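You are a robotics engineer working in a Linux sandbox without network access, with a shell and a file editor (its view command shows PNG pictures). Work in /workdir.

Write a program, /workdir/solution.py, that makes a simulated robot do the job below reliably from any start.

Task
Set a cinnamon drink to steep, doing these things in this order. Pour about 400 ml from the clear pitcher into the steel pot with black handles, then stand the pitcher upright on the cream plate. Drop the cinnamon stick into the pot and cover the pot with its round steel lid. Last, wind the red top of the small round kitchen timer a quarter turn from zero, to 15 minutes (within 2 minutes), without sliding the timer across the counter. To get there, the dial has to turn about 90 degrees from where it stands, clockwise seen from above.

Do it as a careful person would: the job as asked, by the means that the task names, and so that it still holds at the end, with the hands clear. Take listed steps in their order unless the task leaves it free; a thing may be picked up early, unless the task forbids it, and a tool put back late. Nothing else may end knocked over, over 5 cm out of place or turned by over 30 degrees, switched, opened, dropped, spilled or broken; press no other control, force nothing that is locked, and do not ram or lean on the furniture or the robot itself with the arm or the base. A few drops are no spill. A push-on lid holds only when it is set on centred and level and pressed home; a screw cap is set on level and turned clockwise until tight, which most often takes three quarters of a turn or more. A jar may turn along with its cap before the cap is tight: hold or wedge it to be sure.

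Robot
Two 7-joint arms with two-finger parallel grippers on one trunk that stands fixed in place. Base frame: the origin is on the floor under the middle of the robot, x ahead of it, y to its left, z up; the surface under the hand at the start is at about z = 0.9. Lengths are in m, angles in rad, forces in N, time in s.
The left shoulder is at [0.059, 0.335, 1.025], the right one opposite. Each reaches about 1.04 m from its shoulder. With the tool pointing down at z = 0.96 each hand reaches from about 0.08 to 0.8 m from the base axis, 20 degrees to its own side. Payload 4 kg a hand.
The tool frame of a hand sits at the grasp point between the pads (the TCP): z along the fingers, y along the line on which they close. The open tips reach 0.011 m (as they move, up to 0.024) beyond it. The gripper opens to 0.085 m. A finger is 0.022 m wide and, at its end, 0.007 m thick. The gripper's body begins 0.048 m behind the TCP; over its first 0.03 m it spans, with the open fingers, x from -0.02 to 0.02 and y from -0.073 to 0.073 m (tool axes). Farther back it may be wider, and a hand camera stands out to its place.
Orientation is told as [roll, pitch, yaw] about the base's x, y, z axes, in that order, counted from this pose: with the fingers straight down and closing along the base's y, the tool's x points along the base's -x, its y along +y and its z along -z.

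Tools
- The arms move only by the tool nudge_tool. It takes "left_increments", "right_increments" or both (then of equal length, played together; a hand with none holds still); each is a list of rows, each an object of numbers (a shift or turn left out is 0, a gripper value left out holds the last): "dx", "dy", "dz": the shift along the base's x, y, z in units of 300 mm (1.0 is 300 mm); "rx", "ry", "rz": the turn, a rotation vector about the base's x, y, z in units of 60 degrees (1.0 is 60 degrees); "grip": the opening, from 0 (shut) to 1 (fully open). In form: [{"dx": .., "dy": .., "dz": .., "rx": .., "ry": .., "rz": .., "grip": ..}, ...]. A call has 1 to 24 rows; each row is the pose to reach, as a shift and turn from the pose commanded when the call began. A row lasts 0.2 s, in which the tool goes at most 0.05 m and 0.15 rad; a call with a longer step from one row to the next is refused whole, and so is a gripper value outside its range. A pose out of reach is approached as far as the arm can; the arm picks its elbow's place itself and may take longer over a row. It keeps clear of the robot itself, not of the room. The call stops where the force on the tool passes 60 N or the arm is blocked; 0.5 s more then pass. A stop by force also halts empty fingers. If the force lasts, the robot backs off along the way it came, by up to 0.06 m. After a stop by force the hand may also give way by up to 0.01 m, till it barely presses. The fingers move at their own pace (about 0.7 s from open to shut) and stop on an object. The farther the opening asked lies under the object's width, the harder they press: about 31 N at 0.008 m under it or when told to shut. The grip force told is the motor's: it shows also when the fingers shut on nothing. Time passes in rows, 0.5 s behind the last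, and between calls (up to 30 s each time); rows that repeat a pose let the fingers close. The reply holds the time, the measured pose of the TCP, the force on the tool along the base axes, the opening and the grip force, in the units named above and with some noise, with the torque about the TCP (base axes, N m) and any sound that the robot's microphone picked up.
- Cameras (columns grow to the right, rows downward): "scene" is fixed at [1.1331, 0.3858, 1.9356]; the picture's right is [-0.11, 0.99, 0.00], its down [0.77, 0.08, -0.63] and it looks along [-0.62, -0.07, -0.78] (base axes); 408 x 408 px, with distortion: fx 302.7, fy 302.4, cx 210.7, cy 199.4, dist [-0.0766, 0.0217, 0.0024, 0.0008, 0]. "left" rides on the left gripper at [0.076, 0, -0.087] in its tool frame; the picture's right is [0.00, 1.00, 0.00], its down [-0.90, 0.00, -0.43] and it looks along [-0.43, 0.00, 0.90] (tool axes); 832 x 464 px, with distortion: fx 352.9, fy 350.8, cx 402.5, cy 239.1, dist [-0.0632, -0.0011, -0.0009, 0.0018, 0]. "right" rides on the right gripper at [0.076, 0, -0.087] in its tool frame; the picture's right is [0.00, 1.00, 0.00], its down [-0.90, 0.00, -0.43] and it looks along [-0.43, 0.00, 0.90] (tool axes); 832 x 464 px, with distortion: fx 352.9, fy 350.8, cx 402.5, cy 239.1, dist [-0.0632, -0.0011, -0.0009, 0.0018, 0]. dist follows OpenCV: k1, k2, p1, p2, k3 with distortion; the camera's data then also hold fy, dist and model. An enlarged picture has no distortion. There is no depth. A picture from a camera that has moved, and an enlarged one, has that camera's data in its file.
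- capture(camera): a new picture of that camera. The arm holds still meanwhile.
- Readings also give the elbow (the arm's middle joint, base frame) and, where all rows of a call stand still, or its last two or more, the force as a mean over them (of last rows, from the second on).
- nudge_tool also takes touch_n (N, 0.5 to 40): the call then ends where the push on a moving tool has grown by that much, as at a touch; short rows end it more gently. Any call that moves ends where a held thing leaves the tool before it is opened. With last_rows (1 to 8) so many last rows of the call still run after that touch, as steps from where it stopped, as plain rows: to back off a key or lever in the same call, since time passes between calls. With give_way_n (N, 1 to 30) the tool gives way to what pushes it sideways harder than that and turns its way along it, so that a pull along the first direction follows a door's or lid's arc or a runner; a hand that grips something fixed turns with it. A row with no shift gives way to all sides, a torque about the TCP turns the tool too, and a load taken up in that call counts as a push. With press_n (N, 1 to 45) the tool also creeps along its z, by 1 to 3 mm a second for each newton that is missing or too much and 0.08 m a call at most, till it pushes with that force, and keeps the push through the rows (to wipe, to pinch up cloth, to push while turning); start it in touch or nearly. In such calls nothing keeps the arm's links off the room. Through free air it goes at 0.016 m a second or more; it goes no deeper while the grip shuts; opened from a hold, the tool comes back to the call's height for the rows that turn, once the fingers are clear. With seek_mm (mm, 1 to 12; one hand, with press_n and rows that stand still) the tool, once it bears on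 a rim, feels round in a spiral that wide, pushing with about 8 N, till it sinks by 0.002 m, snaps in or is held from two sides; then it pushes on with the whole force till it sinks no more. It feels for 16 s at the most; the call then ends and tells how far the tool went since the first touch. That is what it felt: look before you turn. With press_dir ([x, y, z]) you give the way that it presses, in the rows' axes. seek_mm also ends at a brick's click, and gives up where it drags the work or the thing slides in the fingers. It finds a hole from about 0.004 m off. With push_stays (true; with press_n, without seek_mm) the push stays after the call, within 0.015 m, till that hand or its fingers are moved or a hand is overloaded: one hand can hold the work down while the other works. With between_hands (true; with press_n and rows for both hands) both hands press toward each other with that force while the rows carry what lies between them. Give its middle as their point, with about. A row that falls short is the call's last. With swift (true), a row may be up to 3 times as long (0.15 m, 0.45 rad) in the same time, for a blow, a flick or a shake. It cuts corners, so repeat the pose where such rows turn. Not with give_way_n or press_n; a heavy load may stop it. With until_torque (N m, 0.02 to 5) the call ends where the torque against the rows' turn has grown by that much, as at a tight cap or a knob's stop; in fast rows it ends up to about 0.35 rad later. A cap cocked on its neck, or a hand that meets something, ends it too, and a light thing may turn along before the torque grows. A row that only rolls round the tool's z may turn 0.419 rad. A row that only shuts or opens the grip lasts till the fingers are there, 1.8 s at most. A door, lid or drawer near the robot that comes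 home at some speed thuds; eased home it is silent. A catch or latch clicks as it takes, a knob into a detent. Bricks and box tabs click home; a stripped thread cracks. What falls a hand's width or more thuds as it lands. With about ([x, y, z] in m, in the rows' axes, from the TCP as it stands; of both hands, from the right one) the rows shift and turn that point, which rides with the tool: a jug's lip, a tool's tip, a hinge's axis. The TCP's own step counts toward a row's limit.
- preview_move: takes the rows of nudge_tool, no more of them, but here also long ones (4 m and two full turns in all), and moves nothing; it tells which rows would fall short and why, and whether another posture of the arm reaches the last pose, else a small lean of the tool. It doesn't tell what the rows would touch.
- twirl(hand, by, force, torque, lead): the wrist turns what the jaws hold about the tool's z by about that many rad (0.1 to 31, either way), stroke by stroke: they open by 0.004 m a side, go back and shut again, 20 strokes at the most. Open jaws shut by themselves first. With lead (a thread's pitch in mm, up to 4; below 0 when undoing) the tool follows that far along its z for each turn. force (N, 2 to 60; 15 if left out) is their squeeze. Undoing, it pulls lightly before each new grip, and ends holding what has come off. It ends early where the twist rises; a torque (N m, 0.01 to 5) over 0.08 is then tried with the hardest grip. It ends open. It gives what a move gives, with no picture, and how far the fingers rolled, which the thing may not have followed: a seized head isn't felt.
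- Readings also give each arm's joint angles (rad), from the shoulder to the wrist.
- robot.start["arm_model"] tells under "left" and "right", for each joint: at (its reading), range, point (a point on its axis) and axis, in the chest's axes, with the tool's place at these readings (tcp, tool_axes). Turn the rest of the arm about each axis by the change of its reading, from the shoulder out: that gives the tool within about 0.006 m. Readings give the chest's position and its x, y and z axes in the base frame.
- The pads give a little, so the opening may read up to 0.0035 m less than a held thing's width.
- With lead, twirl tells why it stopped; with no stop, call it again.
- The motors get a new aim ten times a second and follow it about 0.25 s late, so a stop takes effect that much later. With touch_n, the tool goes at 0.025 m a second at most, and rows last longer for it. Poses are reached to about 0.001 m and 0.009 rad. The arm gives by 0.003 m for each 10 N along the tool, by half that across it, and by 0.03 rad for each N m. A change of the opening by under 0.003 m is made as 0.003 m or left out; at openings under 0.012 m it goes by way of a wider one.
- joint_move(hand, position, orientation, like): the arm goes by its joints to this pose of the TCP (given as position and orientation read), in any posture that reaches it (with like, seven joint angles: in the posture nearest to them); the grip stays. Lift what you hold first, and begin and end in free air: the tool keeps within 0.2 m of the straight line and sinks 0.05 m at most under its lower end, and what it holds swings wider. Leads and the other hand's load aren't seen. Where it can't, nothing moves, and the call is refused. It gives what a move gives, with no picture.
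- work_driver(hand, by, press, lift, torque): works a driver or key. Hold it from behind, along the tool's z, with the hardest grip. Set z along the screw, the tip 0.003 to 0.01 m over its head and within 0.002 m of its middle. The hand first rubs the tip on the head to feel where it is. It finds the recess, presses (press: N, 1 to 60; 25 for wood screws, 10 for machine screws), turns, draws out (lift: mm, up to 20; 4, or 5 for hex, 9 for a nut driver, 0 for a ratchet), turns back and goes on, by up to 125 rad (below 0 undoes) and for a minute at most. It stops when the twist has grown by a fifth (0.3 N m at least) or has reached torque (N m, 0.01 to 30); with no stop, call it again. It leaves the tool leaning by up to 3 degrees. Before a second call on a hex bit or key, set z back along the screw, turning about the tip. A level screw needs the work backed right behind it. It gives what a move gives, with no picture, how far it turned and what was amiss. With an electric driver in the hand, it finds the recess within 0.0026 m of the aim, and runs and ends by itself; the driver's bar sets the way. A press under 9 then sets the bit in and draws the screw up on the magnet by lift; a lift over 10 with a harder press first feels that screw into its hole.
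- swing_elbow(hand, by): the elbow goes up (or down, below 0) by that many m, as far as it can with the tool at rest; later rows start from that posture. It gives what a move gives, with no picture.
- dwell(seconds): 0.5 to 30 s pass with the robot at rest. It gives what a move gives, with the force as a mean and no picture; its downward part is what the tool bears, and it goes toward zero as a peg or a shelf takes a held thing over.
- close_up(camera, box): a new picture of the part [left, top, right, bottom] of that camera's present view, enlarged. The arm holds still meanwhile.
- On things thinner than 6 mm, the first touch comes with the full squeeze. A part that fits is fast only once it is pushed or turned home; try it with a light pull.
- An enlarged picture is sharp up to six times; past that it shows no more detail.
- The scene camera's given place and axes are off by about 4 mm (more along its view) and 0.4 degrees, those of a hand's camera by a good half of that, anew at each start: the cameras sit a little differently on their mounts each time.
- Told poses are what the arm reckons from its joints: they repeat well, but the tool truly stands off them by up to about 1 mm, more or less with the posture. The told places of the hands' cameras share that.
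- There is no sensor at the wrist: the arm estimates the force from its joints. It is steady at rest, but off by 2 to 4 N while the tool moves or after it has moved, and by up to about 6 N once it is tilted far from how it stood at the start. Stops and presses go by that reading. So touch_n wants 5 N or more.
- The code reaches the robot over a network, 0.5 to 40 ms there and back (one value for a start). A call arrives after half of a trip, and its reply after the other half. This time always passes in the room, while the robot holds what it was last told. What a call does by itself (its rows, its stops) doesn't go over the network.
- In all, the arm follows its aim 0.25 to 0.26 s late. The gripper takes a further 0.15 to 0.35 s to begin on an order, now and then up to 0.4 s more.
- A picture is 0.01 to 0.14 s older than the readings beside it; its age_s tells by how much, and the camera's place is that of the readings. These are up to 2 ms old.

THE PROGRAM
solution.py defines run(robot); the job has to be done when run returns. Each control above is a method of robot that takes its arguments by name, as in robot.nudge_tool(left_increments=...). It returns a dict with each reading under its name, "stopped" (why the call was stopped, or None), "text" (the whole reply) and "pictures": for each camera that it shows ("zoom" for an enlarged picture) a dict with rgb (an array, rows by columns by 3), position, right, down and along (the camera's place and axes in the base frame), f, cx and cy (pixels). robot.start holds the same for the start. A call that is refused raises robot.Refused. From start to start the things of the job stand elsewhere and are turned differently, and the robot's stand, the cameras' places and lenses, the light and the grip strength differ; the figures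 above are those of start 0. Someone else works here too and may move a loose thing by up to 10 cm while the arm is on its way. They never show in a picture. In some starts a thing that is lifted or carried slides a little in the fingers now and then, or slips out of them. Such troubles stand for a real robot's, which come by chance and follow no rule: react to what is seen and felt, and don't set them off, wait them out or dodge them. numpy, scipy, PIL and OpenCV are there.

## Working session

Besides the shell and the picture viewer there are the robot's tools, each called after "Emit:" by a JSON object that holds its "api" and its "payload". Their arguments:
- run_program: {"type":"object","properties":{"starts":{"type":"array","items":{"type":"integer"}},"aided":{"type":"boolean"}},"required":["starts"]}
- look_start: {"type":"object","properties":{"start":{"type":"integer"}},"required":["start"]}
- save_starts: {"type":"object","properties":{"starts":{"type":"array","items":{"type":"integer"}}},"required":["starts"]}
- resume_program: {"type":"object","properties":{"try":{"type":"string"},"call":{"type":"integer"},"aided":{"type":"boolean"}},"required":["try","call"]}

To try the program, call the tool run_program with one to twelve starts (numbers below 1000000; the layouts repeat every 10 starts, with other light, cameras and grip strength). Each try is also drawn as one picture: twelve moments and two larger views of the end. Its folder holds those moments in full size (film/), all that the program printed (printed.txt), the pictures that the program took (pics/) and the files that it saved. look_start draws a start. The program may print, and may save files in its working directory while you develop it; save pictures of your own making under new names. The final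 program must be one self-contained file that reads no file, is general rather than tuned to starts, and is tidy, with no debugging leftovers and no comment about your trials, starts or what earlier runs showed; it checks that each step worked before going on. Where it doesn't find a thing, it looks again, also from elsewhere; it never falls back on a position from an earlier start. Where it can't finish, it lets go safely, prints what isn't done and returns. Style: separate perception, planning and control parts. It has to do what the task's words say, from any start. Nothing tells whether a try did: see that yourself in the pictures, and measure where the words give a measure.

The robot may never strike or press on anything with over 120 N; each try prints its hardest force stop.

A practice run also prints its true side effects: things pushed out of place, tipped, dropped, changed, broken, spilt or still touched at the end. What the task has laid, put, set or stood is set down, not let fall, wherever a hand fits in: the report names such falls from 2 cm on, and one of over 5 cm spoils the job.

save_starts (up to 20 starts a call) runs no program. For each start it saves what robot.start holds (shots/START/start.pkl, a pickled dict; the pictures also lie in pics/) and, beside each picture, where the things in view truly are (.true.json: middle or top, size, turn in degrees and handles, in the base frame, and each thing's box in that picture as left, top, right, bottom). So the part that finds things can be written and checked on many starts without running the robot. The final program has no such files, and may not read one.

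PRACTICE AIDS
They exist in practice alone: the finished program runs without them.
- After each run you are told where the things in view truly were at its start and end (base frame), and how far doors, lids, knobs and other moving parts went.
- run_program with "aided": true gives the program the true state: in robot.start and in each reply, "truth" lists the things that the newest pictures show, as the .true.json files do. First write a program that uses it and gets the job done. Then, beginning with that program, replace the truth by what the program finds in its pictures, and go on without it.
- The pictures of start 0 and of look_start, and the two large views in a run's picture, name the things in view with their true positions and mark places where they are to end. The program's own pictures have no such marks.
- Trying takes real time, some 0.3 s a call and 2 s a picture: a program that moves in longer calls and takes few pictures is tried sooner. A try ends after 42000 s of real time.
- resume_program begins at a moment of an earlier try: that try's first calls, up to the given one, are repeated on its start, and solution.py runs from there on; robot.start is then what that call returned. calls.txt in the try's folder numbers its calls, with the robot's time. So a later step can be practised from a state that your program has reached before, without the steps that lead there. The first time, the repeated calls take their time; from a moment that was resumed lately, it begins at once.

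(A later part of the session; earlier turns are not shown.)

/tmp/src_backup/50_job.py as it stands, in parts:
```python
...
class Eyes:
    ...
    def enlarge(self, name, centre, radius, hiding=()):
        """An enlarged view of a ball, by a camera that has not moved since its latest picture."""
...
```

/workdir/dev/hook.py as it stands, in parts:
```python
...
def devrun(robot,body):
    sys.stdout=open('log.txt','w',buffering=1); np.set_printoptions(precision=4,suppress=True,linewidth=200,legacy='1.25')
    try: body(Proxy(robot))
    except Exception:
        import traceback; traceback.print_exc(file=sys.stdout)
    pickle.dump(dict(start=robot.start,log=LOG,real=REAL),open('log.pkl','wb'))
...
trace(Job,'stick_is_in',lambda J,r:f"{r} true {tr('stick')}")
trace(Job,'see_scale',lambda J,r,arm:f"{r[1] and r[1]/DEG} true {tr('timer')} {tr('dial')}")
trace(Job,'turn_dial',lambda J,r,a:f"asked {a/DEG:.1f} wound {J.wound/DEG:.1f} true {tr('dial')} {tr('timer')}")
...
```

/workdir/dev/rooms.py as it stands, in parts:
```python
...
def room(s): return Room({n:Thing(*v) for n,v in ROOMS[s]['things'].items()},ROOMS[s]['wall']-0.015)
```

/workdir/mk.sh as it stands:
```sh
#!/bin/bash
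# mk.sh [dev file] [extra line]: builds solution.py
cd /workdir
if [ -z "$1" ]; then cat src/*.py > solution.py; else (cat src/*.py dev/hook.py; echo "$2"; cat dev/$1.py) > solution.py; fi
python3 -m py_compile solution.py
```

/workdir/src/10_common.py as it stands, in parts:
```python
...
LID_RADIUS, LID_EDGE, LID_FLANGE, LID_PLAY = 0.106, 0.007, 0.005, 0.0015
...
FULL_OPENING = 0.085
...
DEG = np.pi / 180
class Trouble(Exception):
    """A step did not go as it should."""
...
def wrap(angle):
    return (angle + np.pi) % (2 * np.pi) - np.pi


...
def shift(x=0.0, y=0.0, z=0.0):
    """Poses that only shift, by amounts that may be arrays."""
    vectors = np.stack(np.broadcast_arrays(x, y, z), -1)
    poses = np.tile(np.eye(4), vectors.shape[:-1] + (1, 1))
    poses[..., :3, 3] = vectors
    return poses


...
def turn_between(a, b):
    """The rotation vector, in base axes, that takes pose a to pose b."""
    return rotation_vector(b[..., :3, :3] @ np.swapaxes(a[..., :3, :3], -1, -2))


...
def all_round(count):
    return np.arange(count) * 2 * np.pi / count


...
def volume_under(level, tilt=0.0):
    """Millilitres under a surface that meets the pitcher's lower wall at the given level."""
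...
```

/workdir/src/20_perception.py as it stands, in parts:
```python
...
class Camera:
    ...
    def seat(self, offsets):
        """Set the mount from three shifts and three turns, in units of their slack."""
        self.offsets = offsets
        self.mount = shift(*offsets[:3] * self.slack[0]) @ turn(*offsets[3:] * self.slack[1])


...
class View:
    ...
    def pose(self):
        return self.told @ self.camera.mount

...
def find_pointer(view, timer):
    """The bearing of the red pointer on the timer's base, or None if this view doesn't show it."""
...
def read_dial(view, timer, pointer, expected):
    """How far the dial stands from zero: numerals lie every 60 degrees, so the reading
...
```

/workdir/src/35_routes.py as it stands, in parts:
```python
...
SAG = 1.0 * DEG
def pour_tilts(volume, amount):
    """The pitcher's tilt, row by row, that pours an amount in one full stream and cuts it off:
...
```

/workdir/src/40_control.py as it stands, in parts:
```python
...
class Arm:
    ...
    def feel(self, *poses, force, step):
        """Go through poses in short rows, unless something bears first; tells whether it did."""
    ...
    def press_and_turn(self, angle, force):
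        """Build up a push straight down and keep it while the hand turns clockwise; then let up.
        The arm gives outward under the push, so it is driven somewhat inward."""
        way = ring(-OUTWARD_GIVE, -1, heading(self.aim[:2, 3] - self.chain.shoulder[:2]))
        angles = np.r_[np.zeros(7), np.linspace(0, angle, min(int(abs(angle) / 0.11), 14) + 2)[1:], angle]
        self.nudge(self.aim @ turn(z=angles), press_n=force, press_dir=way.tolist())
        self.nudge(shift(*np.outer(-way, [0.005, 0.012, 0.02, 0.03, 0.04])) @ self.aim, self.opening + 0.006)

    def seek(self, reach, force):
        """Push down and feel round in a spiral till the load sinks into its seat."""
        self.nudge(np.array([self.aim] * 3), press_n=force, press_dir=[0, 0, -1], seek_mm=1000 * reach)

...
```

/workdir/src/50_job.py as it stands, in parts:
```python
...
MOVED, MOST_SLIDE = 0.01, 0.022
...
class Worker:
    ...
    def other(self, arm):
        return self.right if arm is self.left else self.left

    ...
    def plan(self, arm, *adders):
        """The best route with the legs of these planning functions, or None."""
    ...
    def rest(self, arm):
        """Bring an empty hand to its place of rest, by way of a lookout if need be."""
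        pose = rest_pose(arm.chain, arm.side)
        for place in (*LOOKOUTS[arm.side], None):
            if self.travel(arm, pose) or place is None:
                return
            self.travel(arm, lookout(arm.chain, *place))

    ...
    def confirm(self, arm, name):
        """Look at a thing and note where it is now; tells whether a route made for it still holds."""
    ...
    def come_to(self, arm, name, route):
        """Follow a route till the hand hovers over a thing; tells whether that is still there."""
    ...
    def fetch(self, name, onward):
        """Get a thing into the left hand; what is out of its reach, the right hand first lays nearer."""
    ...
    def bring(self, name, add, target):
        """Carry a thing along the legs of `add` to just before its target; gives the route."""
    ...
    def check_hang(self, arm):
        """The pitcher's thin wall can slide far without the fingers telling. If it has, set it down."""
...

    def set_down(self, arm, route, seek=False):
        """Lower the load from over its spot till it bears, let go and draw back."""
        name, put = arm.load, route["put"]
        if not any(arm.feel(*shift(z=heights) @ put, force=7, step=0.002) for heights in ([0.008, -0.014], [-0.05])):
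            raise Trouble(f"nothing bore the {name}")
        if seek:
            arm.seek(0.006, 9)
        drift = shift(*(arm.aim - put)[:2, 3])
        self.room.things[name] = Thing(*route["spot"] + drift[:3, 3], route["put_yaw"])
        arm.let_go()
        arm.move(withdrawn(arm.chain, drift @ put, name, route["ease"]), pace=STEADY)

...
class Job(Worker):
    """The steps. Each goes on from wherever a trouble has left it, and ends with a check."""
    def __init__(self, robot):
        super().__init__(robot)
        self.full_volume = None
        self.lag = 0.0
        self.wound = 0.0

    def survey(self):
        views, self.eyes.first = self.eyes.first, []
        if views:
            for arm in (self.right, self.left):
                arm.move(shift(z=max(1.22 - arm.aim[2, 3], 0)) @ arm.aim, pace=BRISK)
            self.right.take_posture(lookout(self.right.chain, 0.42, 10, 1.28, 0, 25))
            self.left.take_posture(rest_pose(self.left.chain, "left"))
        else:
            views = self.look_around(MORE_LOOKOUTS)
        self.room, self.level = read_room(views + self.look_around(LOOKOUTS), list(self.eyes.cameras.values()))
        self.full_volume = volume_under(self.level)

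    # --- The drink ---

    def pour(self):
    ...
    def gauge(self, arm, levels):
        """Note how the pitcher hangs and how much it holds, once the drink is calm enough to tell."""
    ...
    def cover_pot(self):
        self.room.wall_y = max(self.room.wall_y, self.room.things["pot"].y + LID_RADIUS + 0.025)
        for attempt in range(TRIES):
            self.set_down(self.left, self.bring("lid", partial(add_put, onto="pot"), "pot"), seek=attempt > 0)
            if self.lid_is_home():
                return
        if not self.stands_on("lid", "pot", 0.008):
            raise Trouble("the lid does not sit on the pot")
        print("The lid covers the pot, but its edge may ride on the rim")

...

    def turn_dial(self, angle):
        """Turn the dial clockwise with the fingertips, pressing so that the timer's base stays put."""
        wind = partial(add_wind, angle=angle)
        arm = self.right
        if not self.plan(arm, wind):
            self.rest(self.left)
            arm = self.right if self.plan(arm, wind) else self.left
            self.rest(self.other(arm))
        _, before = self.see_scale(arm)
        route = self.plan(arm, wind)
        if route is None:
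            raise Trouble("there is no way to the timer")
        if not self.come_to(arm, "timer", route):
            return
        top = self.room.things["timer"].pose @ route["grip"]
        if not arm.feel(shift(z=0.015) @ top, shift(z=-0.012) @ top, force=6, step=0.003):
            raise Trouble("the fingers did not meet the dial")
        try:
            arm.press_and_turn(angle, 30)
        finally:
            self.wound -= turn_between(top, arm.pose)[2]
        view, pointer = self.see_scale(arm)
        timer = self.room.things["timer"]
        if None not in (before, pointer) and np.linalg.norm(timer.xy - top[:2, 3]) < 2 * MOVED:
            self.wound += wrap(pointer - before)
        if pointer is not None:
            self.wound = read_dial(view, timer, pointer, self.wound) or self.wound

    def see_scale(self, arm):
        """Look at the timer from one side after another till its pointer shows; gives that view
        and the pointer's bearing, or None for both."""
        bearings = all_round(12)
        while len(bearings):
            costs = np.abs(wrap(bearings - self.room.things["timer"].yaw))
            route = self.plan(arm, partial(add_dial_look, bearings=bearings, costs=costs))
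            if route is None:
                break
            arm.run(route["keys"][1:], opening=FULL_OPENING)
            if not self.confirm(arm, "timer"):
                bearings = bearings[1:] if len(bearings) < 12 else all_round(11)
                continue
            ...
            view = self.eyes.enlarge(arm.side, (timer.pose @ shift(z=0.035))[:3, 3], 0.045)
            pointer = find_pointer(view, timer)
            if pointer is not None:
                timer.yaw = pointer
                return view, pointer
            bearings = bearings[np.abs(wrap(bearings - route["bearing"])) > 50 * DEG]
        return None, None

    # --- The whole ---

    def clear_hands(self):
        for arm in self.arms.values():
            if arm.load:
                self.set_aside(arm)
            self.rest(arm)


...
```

```bash
cd /workdir; python3 - <<'E'
p='src/50_job.py'; s=open(p).read()
s=s.replace('''    def set_down(self, arm, route, seek=False):
        """Lower the load from over its spot till it bears, let go and draw back."""''','''    def set_down(self, arm, route, seek_over=np.inf):
        """Lower the load till it bears, let go and draw back. If it bears more than `seek_over`
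        above its spot, the hand first feels round for the seat."""''')
s=s.replace('''        if seek:
            arm.seek(0.006, 9)''','''        if arm.pose[2, 3] - put[2, 3] > seek_over:
            arm.seek(0.006, 9)''')
s=s.replace('''            self.set_down(self.left, self.bring("lid", partial(add_put, onto="pot"), "pot"), seek=attempt > 0)
''','''            route = self.bring("lid", partial(add_put, onto="pot"), "pot")
            self.set_down(self.left, route, seek_over=-np.inf if attempt else LID_FLANGE / 3)
''')
s=s.replace('''        self.wound = 0.0

    def survey''','''        self.pointer, self.wound = None, 0.0

    def survey''')
s=s.replace('''        self.full_volume = volume_under(self.level)

    # --- The drink''','''        self.full_volume = volume_under(self.level)
        self.see_scale(self.right)

    # --- The drink''')
a=s.index('    def turn_dial(self, angle):'); b=s.index('    # --- The whole ---')
s=s[:a]+'''    def turn_dial(self, angle):
        """Turn the dial clockwise with the fingertips, pressing so that the timer's base stays put."""
        wind = partial(add_wind, angle=angle)
        arm = self.right
        if not self.plan(arm, wind):
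            self.rest(self.left)
            arm = self.right if self.plan(arm, wind) else self.left
            self.rest(self.other(arm))
        if self.pointer is None:
            self.see_scale(arm)
        route = self.plan(arm, wind)
        if route is None:
            raise Trouble("there is no way to the timer")
        before, self.pointer = self.pointer, None
        if not self.come_to(arm, "timer", route):
            return
        top = self.room.things["timer"].pose @ route["grip"]
        if not arm.feel(shift(z=0.015) @ top, shift(z=-0.012) @ top, force=6, step=0.003):
            raise Trouble("the fingers did not meet the dial")
        try:
            arm.press_and_turn(angle, 30)
        finally:
            self.wound -= turn_between(top, arm.pose)[2]
        view = self.see_scale(arm)
        timer = self.room.things["timer"]
        if view:
            if before is not None and np.linalg.norm(timer.xy - top[:2, 3]) < 2 * MOVED:
                self.wound += wrap(self.pointer - before)
            self.wound = read_dial(view, timer, self.pointer, self.wound) or self.wound

    def see_scale(self, arm):
        """Look at the timer from one side after another till its pointer shows, and note the
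        pointer's bearing; gives that view, or None."""
        bearings = all_round(12)
        while len(bearings):
            costs = np.abs(wrap(bearings - self.room.things["timer"].yaw))
            route = self.plan(arm, partial(add_dial_look, bearings=bearings, costs=costs))
            if route is None:
                break
            arm.run(route["keys"][1:], opening=FULL_OPENING)
            if not self.confirm(arm, "timer"):
                bearings = bearings[1:] if len(bearings) < 12 else all_round(11)
                continue
            timer = self.room.things["timer"]
            view = self.eyes.enlarge(arm.side, (timer.pose @ shift(z=0.035))[:3, 3], 0.045)
            self.pointer = find_pointer(view, timer)
            if self.pointer is not None:
                timer.yaw = self.pointer
                return view
            bearings = bearings[np.abs(wrap(bearings - route["bearing"])) > 50 * DEG]
        return None

'''+s[b:]
open(p,'w').write(s)
p='dev/hook.py'; s=open(p).read()
s=s.replace('''f"{r[1] and r[1]/DEG} true''','''f"{J.pointer and J.pointer/DEG} true''')
open(p,'w').write(s)
E
cat > dev/x_dry.py <<'E'
def dry_pour(self):
    arm=self.left; tilts=pour_tilts(875,400)-SAG
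    if not arm.load: self.fetch('pitcher',partial(add_pour,tilts=tilts))
    r=self.plan(arm,partial(add_pour,tilts=tilts)); print('pour plan',r and (r['cost'],r['way']/DEG,r['aside'],r['entry']))
    route=self.plan(arm,partial(add_put,onto='plate')) or self.plan(arm,add_put)
    arm.run(route['keys'][1:2]); self.check_hang(arm)
    arm.run(route['keys'][2:route['there']]); self.gauge(arm,np.linspace(0.06,self.level,4))
Job.pour=dry_pour
def run(robot): devrun(robot,_run)
E
./mk.sh x_dry; sed -n '/def survey/,/see_scale/p' src/50_job.py
```

```text
    def survey(self):
        views, self.eyes.first = self.eyes.first, []
        if views:
            for arm in (self.right, self.left):
                arm.move(shift(z=max(1.22 - arm.aim[2, 3], 0)) @ arm.aim, pace=BRISK)
            self.right.take_posture(lookout(self.right.chain, 0.42, 10, 1.28, 0, 25))
            self.left.take_posture(rest_pose(self.left.chain, "left"))
        else:
            views = self.look_around(MORE_LOOKOUTS)
        self.room, self.level = read_room(views + self.look_around(LOOKOUTS), list(self.eyes.cameras.values()))
        self.full_volume = volume_under(self.level)
        self.see_scale(self.right)
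```

```bash
cd /workdir; ls; ls runs | tail -30; wc -l src/*.py; cat mk.sh; cat dev/x_dry.py
```

```text
__pycache__
dev
mk.sh
pics
runs
shots
solution.py
src
start0
019_start6
019_start8
019_start9
020_start10
020_start2
020_start8
020_start9
021_start20
021_start21
021_start22
021_start24
021_start25
021_start27
021_start28
021_start29
022_start25
022_start27
023_start20
023_start24
023_start25
025_start28
026_start28
027_start28
028_start20
028_start21
028_start24
028_start25
029_start45
029_start48
029_start49
  161 src/10_common.py
  563 src/20_perception.py
  304 src/30_planning.py
  285 src/35_routes.py
  189 src/40_control.py
  442 src/50_job.py
 1944 total
#!/bin/bash
# mk.sh [dev file] [extra line]: builds solution.py
cd /workdir
if [ -z "$1" ]; then cat src/*.py > solution.py; else (cat src/*.py dev/hook.py; echo "$2"; cat dev/$1.py) > solution.py; fi
python3 -m py_compile solution.py
def dry_pour(self):
    arm=self.left; tilts=pour_tilts(875,400)-SAG
    if not arm.load: self.fetch('pitcher',partial(add_pour,tilts=tilts))
    r=self.plan(arm,partial(add_pour,tilts=tilts)); print('pour plan',r and (r['cost'],r['way']/DEG,r['aside'],r['entry']))
    route=self.plan(arm,partial(add_put,onto='plate')) or self.plan(arm,add_put)
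    arm.run(route['keys'][1:2]); self.check_hang(arm)
    arm.run(route['keys'][2:route['there']]); self.gauge(arm,np.linspace(0.06,self.level,4))
Job.pour=dry_pour
def run(robot): devrun(robot,_run)
```

```bash
cd /workdir; cat src/50_job.py
```

```text
# ======================================================================================
# The job
# ======================================================================================

TRIES = 4
MOVED, MOST_SLIDE = 0.01, 0.022
AMOUNT, LEAST_AMOUNT = 400, 355
QUARTER_TURN, DIAL_TOLERANCE = 92.5 * DEG, 7 * DEG


class Worker:
    """Both arms and the cameras, with what they know of the room: finds things and moves them about."""

    def __init__(self, robot):
        self.arms = {side: Arm(robot, side) for side in ("left", "right")}
        self.left, self.right = self.arms.values()
        self.eyes = Eyes(robot, self.arms)
        self.room = Room(wall_y=0.84)
        self.level = None
        self.lost = set()

    def other(self, arm):
        return self.right if arm is self.left else self.left

    # --- Getting about ---

    def plan(self, arm, *adders):
        """The best route with the legs of these planning functions, or None."""
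        search = Search(arm.chain, arm.q, arm.aim, self.room, self.other(arm).balls())
        if arm.load:
            search.hold(arm.load, arm.grip)
        for add in adders:
            add(search)
        return search.best()

    def go(self, arm, add, pace=None):
        """Plan a route and follow it to its end; tells whether there was one."""
        route = self.plan(arm, add)
        if route:
            arm.run(route["keys"][1:], pace)
        return bool(route)

    def travel(self, arm, pose):
        return self.go(arm, lambda search: search.travel(pose))

    def rest(self, arm):
        """Bring an empty hand to its place of rest, by way of a lookout if need be."""
        pose = rest_pose(arm.chain, arm.side)
        for place in (*LOOKOUTS[arm.side], None):
            if self.travel(arm, pose) or place is None:
                return
            self.travel(arm, lookout(arm.chain, *place))

    def recover(self):
        """After a trouble: note what has left the hands, and get them into free air."""
        for arm in self.arms.values():
            if arm.load and not arm.holds(arm.load):
                self.room.things[arm.load] = landing(self.room, arm.load, arm.load_pose)
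                self.lost.add(arm.load)
                arm.load = None
            if not arm.load and arm.squeeze > 1.5:
                arm.set_opening(arm.opening + 0.025)
            if arm.aim[2, 3] < 1.18:
                self.go(arm, add_back_off, GENTLE)

    # --- Looking ---

    def look_around(self, lookouts):
        """Views of the whole counter; a loaded hand only makes way for the other cameras."""
        views = []
        for arm in self.arms.values():
            if arm.load:
                self.travel(arm, aside_pose(arm.chain, arm.aim))
            else:
                self.rest(arm)
        for arm in (self.right, self.left):
            if not arm.load:
                for place in lookouts[arm.side]:
                    if self.travel(arm, lookout(arm.chain, *place)):
                        views.append(self.eyes.take(arm.side))
                self.rest(arm)
            views.append(self.eyes.take(arm.side))
        return views + [self.eyes.take("scene")]

    def side_views(self, arm, centre, radius, hide_load=True):
        return [self.eyes.enlarge(name, centre, radius, hide_load) for name in (self.other(arm).side, "scene")]

    def see_hang(self, arm, levels, slides):
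        """The grip by which the pitcher hangs and the level of its drink, or None."""
        views = self.side_views(arm, (arm.load_pose @ shift(z=0.07))[:3, 3], 0.16, hide_load=False)
        return fit_held_pitcher(views, arm.pose, arm.grip, levels, slides)

    def confirm(self, arm, name):
        """Look at a thing and note where it is now; tells whether a route made for it still holds."""
        old = self.room.things[name]
        looks = drink_looks(self.level) if name == "pitcher" else [LOOKS[name]]
        views = [self.eyes.take(arm.side)]
        new = None if arm.load or name == "pitcher" else track(views, looks, old)
        if new is None:
            views += self.side_views(arm, np.array([old.x, old.y, old.z + 0.06]), 0.23)
            new = track(views, looks, old)
        holds = new is not None and np.linalg.norm(new.xy - old.xy) < MOVED
        for lookouts in (LOOKOUTS, MORE_LOOKOUTS):
            if new is None:
                views = self.look_around(lookouts)
                new = track(views, looks, old) or first_of(find(views, look, SEARCH_AREA) for look in looks)
        if new is None:
            raise Trouble(f"the {name} is nowhere to be seen")
        if name == "stick":
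            new.yaw = old.yaw + wrap(2 * (new.yaw - old.yaw)) / 2
            holds = holds and abs(new.yaw - old.yaw) < 12 * DEG
        elif name in HANDLES and (name in self.lost or not holds):
            new.yaw = handle_yaw(views, name, new)
        if not (holds and arm.load):
            self.room.things[name] = new
        self.lost.discard(name)
        return holds

    # --- Handling ---

    def come_to(self, arm, name, route):
        """Follow a route till the hand hovers over a thing; tells whether that is still there."""
        arm.run(route["keys"][1:route["over"]], opening=WIDE[name])
        if not self.confirm(arm, name):
            return False
        if abs(arm.opening - WIDE[name]) > 0.005:
            arm.set_opening(WIDE[name])
        return True

    def close_on(self, arm, name, grip):
        goal = self.room.things[name].pose @ grip
        arm.feel(goal @ shift(z=-0.65 * HOVER[name]), goal, force=10, step=0.005)
        if np.linalg.norm(arm.aim[:3, 3] - goal[:3, 3]) > 0.008:
            raise Trouble(f"the hand met something on its way to the {name}")
        arm.close(name)

    def take_up(self, arm, name, onward):
        """Lift a thing by a grip with which the legs of `onward` can follow; tells whether there is one."""
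        if name in self.lost:
            self.confirm(arm, name)
        for _ in range(TRIES):
            route = first_of(self.plan(arm, partial(add_pick, name=name, leans=leans), onward) for leans in LEANS[name])
            if route is None:
                return False
            if self.come_to(arm, name, route):
                self.close_on(arm, name, route["grip"])
                arm.load, arm.grip = name, inverse(self.room.things[name].pose) @ arm.aim
                arm.move(shift(z=LIFT) @ arm.aim)
                return True
        raise Trouble(f"the {name} does not stay where it is")

    def fetch(self, name, onward):
        """Get a thing into the left hand; what is out of its reach, the right hand first lays nearer."""
        for arm in self.arms.values():
            if arm.load:
                self.set_aside(arm)
        self.rest(self.right)
        if self.take_up(self.left, name, onward):
            return
        self.rest(self.left)
        if not self.take_up(self.right, name, add_put):
            raise Trouble(f"there is no way to take the {name}")
        self.set_aside(self.right)
        self.rest(self.right)
        if not self.take_up(self.left, name, onward):
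            raise Trouble(f"there is no way to carry the {name} where it belongs")

    def bring(self, name, add, target):
        """Carry a thing along the legs of `add` to just before its target; gives the route."""
        for _ in range(TRIES):
            route = self.left.load == name and self.plan(self.left, add)
            if not route:
                self.fetch(name, add)
                continue
            self.left.run(route["keys"][1:2])
            if name == "pitcher":
                self.check_hang(self.left)
            self.left.run(route["keys"][2:route["there"]])
            if self.confirm(self.left, target):
                return route
        raise Trouble(f"there is no way to bring the {name} to the {target}")

    def check_hang(self, arm):
        """The pitcher's thin wall can slide far without the fingers telling. If it has, set it down."""
        found = self.see_hang(arm, [self.level], (0, 0.02, 0.04))
        if found and found[0][2, 3] - arm.grip[2, 3] > MOST_SLIDE:
            arm.grip = found[0]
            self.set_aside(arm)
            self.lost.add("pitcher")
            raise Trouble("the pitcher has slid in the hand")

    def set_down(self, arm, route, seek_over=np.inf):
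        """Lower the load till it bears, let go and draw back. If it bears more than `seek_over`
        above its spot, the hand first feels round for the seat."""
        name, put = arm.load, route["put"]
        if not any(arm.feel(*shift(z=heights) @ put, force=7, step=0.002) for heights in ([0.008, -0.014], [-0.05])):
            raise Trouble(f"nothing bore the {name}")
        if arm.pose[2, 3] - put[2, 3] > seek_over:
            arm.seek(0.006, 9)
        drift = shift(*(arm.aim - put)[:2, 3])
        self.room.things[name] = Thing(*route["spot"] + drift[:3, 3], route["put_yaw"])
        arm.let_go()
        arm.move(withdrawn(arm.chain, drift @ put, name, route["ease"]), pace=STEADY)

    def set_aside(self, arm):
        route = self.plan(arm, add_put)
        if route is None:
            raise Trouble(f"there is no place to set the {arm.load} down")
        arm.run(route["keys"][1:route["there"]])
        self.set_down(arm, route)


class Job(Worker):
    """The steps. Each goes on from wherever a trouble has left it, and ends with a check."""

    def __init__(self, robot):
        super().__init__(robot)
        self.full_volume = None
        self.lag = 0.0
        self.pointer, self.wound = None, 0.0

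    def survey(self):
        views, self.eyes.first = self.eyes.first, []
        if views:
            for arm in (self.right, self.left):
                arm.move(shift(z=max(1.22 - arm.aim[2, 3], 0)) @ arm.aim, pace=BRISK)
            self.right.take_posture(lookout(self.right.chain, 0.42, 10, 1.28, 0, 25))
            self.left.take_posture(rest_pose(self.left.chain, "left"))
        else:
            views = self.look_around(MORE_LOOKOUTS)
        self.room, self.level = read_room(views + self.look_around(LOOKOUTS), list(self.eyes.cameras.values()))
        self.full_volume = volume_under(self.level)
        self.see_scale(self.right)

    # --- The drink ---

    def pour(self):
        for _ in range(TRIES):
            volume = volume_under(self.level)
            if self.full_volume - volume > LEAST_AMOUNT:
                return
            self.pour_down_to(volume, max(self.full_volume - AMOUNT, 0))
        raise Trouble("too little has come out of the pitcher")

    def pour_down_to(self, volume, rest):
        """One pour that is to leave so many millilitres, and a look at what it did leave."""
        arm = self.left
        tilts = pour_tilts(volume, volume - rest) - SAG + self.lag
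        route = self.bring("pitcher", partial(add_pour, tilts=tilts), "pot")
        poses = pour_poses(self.room.things["pot"], route, tilts)
        arm.move(poses[-1], pace=STEADY)
        if not self.confirm(arm, "pot"):
            return
        self.level = level_of(rest)
        try:
            arm.nudge(poses)
        except Trouble:
            if not arm.holds("pitcher"):
                raise
            arm.move(poses[-1], pace=STEADY)
        arm.move(route["gate"], pace=STEADY)
        route = self.plan(arm, partial(add_put, onto="plate")) or self.plan(arm, add_put)
        if route:
            arm.run(route["keys"][1:route["there"]])
            self.gauge(arm, np.linspace(self.level - 0.012, level_of(volume), 4))
            self.lag += tilt_that_keeps(rest) - tilt_that_keeps(volume_under(self.level))

    def gauge(self, arm, levels):
        """Note how the pitcher hangs and how much it holds, once the drink is calm enough to tell."""
        for _ in range(3):
            found = self.see_hang(arm, levels, (0,))
            if found:
                arm.grip, self.level = found
                return
            arm.dwell(1)

    def stand_pitcher(self):
        if self.left.load or not self.stands_on("pitcher", "plate", 0.035):
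            self.set_down(self.left, self.bring("pitcher", partial(add_put, onto="plate"), "plate"))
            if not self.stands_on("pitcher", "plate", 0.035):
                raise Trouble("the pitcher does not stand on the plate")

    def stands_on(self, name, onto, slack):
        """Whether a thing that was last near another is seen there, within some slack."""
        def off():
            return np.linalg.norm(self.room.things[name].xy - self.room.things[onto].xy)

        if off() < 0.1:
            self.confirm(self.left, name)
        return off() < slack

    # --- The stick and the lid ---

    def drop_stick(self):
        arm = self.left
        if arm.load or not self.stick_is_in():
            route = self.bring("stick", add_drop, "pot")
            over = arm.aim
            if arm.feel(route["drop"], force=10, step=0.005):
                raise Trouble("the stick met something on its way into the pot")
            self.room.things["stick"] = landing(self.room, "stick", arm.load_pose)
            self.lost.add("stick")
            arm.let_go()
            arm.move(over, pace=STEADY)
            if not self.stick_is_in():
                raise Trouble("the stick has missed the pot")
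        del self.room.things["stick"]

    def stick_is_in(self):
        """Whether a stick that left the hand over the pot is in it. The drink may hide it there,
        so it also counts if the stick lies nowhere else."""
        def off(stick):
            return np.linalg.norm(stick.xy - self.room.things["pot"].xy)

        if off(self.room.things["stick"]) > POT_RADIUS + 0.03:
            return False
        self.confirm(self.left, "pot")
        if stick_in_pot(self.eyes.take("left"), self.room.things["pot"]):
            return True
        stick = find(self.look_around(LOOKOUTS), LOOKS["stick"], SEARCH_AREA)
        return stick is None or off(stick) < POT_RADIUS

    def cover_pot(self):
        self.room.wall_y = max(self.room.wall_y, self.room.things["pot"].y + LID_RADIUS + 0.025)
        for attempt in range(TRIES):
            route = self.bring("lid", partial(add_put, onto="pot"), "pot")
            self.set_down(self.left, route, seek_over=-np.inf if attempt else LID_FLANGE / 3)
            if self.lid_is_home():
                return
        if not self.stands_on("lid", "pot", 0.008):
            raise Trouble("the lid does not sit on the pot")
        print("The lid covers the pot, but its edge may ride on the rim")

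    def lid_is_home(self):
        """Whether the lid that the hand has just left lies level in the pot's mouth. One that
        rides on the rim slopes toward the pot's middle, which tells where to set it next."""
        lid, slope = fit_lid([self.eyes.take("left")], self.room.things["lid"])
        if lid is None:
            self.lost.add("lid")
            return False
        self.room.things["lid"], pot = lid, self.room.things["pot"]
        if lid.z + LID_RADIUS * np.linalg.norm(slope) < seat(self.room, "pot")[2] + LID_FLANGE / 3:
            return True
        downhill = slope / np.linalg.norm(slope)
        pot.x, pot.y = pot.xy + downhill * max(2 * LID_PLAY - (pot.xy - lid.xy) @ downhill, 0)
        return False

    # --- The timer ---

    def wind_timer(self):
        for _ in range(TRIES):
            if abs(QUARTER_TURN - self.wound) < DIAL_TOLERANCE:
                return
            self.turn_dial(QUARTER_TURN - self.wound)
        raise Trouble("the dial does not stand at 15 minutes")

    def turn_dial(self, angle):
        """Turn the dial clockwise with the fingertips, pressing so that the timer's base stays put."""
        wind = partial(add_wind, angle=angle)
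        arm = self.right
        if not self.plan(arm, wind):
            self.rest(self.left)
            arm = self.right if self.plan(arm, wind) else self.left
            self.rest(self.other(arm))
        if self.pointer is None:
            self.see_scale(arm)
        route = self.plan(arm, wind)
        if route is None:
            raise Trouble("there is no way to the timer")
        before, self.pointer = self.pointer, None
        if not self.come_to(arm, "timer", route):
            return
        top = self.room.things["timer"].pose @ route["grip"]
        if not arm.feel(shift(z=0.015) @ top, shift(z=-0.012) @ top, force=6, step=0.003):
            raise Trouble("the fingers did not meet the dial")
        try:
            arm.press_and_turn(angle, 30)
        finally:
            self.wound -= turn_between(top, arm.pose)[2]
        view = self.see_scale(arm)
        timer = self.room.things["timer"]
        if view:
            if before is not None and np.linalg.norm(timer.xy - top[:2, 3]) < 2 * MOVED:
                self.wound += wrap(self.pointer - before)
            self.wound = read_dial(view, timer, self.pointer, self.wound) or self.wound

    def see_scale(self, arm):
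        """Look at the timer from one side after another till its pointer shows, and note the
        pointer's bearing; gives that view, or None."""
        bearings = all_round(12)
        while len(bearings):
            costs = np.abs(wrap(bearings - self.room.things["timer"].yaw))
            route = self.plan(arm, partial(add_dial_look, bearings=bearings, costs=costs))
            if route is None:
                break
            arm.run(route["keys"][1:], opening=FULL_OPENING)
            if not self.confirm(arm, "timer"):
                bearings = bearings[1:] if len(bearings) < 12 else all_round(11)
                continue
            timer = self.room.things["timer"]
            view = self.eyes.enlarge(arm.side, (timer.pose @ shift(z=0.035))[:3, 3], 0.045)
            self.pointer = find_pointer(view, timer)
            if self.pointer is not None:
                timer.yaw = self.pointer
                return view
            bearings = bearings[np.abs(wrap(bearings - route["bearing"])) > 50 * DEG]
        return None

    # --- The whole ---

    def clear_hands(self):
        for arm in self.arms.values():
            if arm.load:
                self.set_aside(arm)
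            self.rest(arm)


def see_through(robot, job, step):
    """Try a step till it is done; tells whether it is."""
    for attempt in range(TRIES):
        try:
            if attempt:
                job.recover()
            step()
            return True
        except (Trouble, robot.Refused) as trouble:
            print(f"Trouble: {trouble}")
    return False


def run(robot):
    job = Job(robot)
    steps = [("find the things", job.survey), ("pour the drink", job.pour),
             ("stand the pitcher on the plate", job.stand_pitcher), ("drop the stick in", job.drop_stick),
             ("cover the pot", job.cover_pot), ("wind the timer", job.wind_timer)]
    while steps and see_through(robot, job, steps[0][1]):
        print(f"Done: {steps.pop(0)[0]}")
    if steps:
        see_through(robot, job, job.recover)
    see_through(robot, job, job.clear_hands)
    for words, _ in steps:
        print(f"Not done: {words}")
```

```bash
cd /workdir; ./mk.sh x_dry; cat dev/hook.py | head -80
```

```text
import pickle, sys, time, copy
JOB=[]
REAL=[]; LOG=[]; TAG=['start']; TRUTH={}
class Proxy:
    def __init__(s,r): s._r=r; s.start=r.start; s.Refused=r.Refused; s.note(r.start)
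    def note(s,rep):
        for t in rep.get('truth') or []: TRUTH[t['name']]=dict(t,clock=rep.get('clock'))
    def __getattr__(s,k):
        f=getattr(s._r,k)
        def g(**kw):
            t0=time.time(); rep=f(**kw); s.note(rep); REAL.append((k,rep.get('clock'),round(time.time()-t0,1),TAG[0]))
            if rep.get('stopped') or 'sound' in rep['text'].lower() or 'thud' in rep['text'].lower() or 'out of reach' in rep['text']:
                print('   !!',k,rep.get('stopped'),[l for l in rep['text'].split('\n') if any(w in l.lower() for w in('sound','thud','click','reach'))])
            return rep
        return g
_ov=Eyes._view
def _lv(self,name,picture,hide_load=True):
    LOG.append(dict(tag=TAG[0],cam=name,pic=picture,hiding=[],hulls=[carry(a.load_pose,HULLS[a.load]) for a in self.arms.values() if a.load and hide_load],
        loads={s:(a.load,a.grip) for s,a in self.arms.items()},room={n:(t.x,t.y,t.z,t.yaw) for j in JOB for n,t in j.room.things.items()},level=JOB[0].level if JOB else None,
        truth=dict(TRUTH),clock=max(a.reply['clock'] for a in self.arms.values()),
        arms={s:(a.q,a.pose,a.opening) for s,a in self.arms.items()},cams={n:(c.offsets.copy(),c.wood.copy()) for n,c in self.cameras.items()}))
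    return _ov(self,name,picture,hide_load)
Eyes._view=_lv
def tag(t): TAG[0]=t
NAMES=dict(pitcher='plastic pitcher',pot='steel pot',plate='plastic plate',stick='cinnamon stick',lid='steel pot lid',timer='kitchen timer',dial='dial')
def tr(n):
    t=TRUTH.get(NAMES[n]); return t and (t['centre'],t.get('yaw',t.get('now')),t.get('tilt'),t.get('foot_top_z'))
def devrun(robot,body):
    sys.stdout=open('log.txt','w',buffering=1); np.set_printoptions(precision=4,suppress=True,linewidth=200,legacy='1.25')
    try: body(Proxy(robot))
    except Exception:
        import traceback; traceback.print_exc(file=sys.stdout)
    pickle.dump(dict(start=robot.start,log=LOG,real=REAL),open('log.pkl','wb'))
import os
def variant(name):
    for k in range(100):
        try: os.close(os.open(f'/tmp/variant_{name}_{k}',os.O_CREAT|os.O_EXCL)); return k
        except FileExistsError: pass

_ji=Job.__init__
def _jn(self,robot): _ji(self,robot); JOB.append(self)
Job.__init__=_jn
def now(): return max(a.reply['clock'] for a in JOB[0].arms.values())
def fmt(t): return t and '(%.4f %.4f %.3f y%.0f)'%(t.x,t.y,t.z,t.yaw/DEG)
def trace(cls,name,show=None):
    f=getattr(cls,name)
    def g(self,*a,**k):
        lab=name+' '+' '.join(x if isinstance(x,str) else x.side for x in a if isinstance(x,(str,Arm)))
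        old=TAG[0]; TAG[0]=lab; t0=now()
        try: r=f(self,*a,**k)
        finally: TAG[0]=old
        print('%6.1f-%6.1f %s'%(t0,now(),lab),show(self,r,*a,**k) if show else ''); return r
    setattr(cls,name,g)
trace(Worker,'confirm',lambda J,r,arm,n:f"{r} {fmt(J.room.things[n])} views{len(LOG)} true {tr(n)}")
trace(Worker,'come_to',lambda J,r,arm,n,ro:f"{r} lean {ro.get('lean',0)/DEG:.0f} ar {ro['around']/DEG:.0f} side {ro.get('side')} cost {ro['cost']:.2f}")
trace(Worker,'close_on',lambda J,r,arm,n,g:f"op {arm.opening} gf {arm.reading('grip_force')} F {arm.reading('contact_force')}")
trace(Arm,'seek')
trace(Worker,'bring',lambda J,r,*a:f"cost {r['cost']:.2f} zmax {r['keys'][:,2].max():.2f} "+' '.join(f'{k} {r[k]}' for k in('way','aside','entry','ease') if k in r))
trace(Worker,'look_around'); trace(Worker,'recover'); trace(Worker,'set_aside'); trace(Worker,'set_down')
trace(Arm,'feel',lambda A,r,*a,**k:f"touched {r} z-end {A.pose[2,3]-a[-1][2,3]:.4f} F {A.reading('contact_force')} op {A.opening}")
trace(Arm,'press_and_turn',lambda A,r,*a:f"{A.pose[:3,3]} F {A.reading('contact_force')} T {A.reading('ft_torque')} op {A.opening}")
trace(Job,'lid_is_home',lambda J,r:f"{r} lid {fmt(J.room.things['lid'])} pot {fmt(J.room.things['pot'])} true {tr('lid')} {tr('pot')}")
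trace(Job,'survey',lambda J,r:f"level {J.level:.4f} wall {J.room.wall_y:.3f} spots {len(J.room.spots)} "+' '.join(n+fmt(t) for n,t in J.room.things.items()))
trace(Job,'gauge',lambda J,r,arm,lv:f"level {J.level:.4f} poured {J.full_volume-volume_under(J.level):.0f} foot {arm.load_pose[:3,3]} up {arm.load_pose[:3,2]} true {tr('pitcher')}")
trace(Job,'stick_is_in',lambda J,r:f"{r} true {tr('stick')}")
trace(Job,'see_scale',lambda J,r,arm:f"{J.pointer and J.pointer/DEG} true {tr('timer')} {tr('dial')}")
trace(Job,'turn_dial',lambda J,r,a:f"asked {a/DEG:.1f} wound {J.wound/DEG:.1f} true {tr('dial')} {tr('timer')}")
_run=run
trace(Worker,'see_hang',lambda J,r,arm,*a:r and f"level {r[1]:.4f} slide {r[0][2,3]-arm.grip[2,3]:.4f} foot {(arm.pose@inverse(r[0]))[:3,3]} tilt {np.arccos((arm.pose@inverse(r[0]))[2,2])/DEG:.1f} views{len(LOG)} true {tr('pitcher')}")
```

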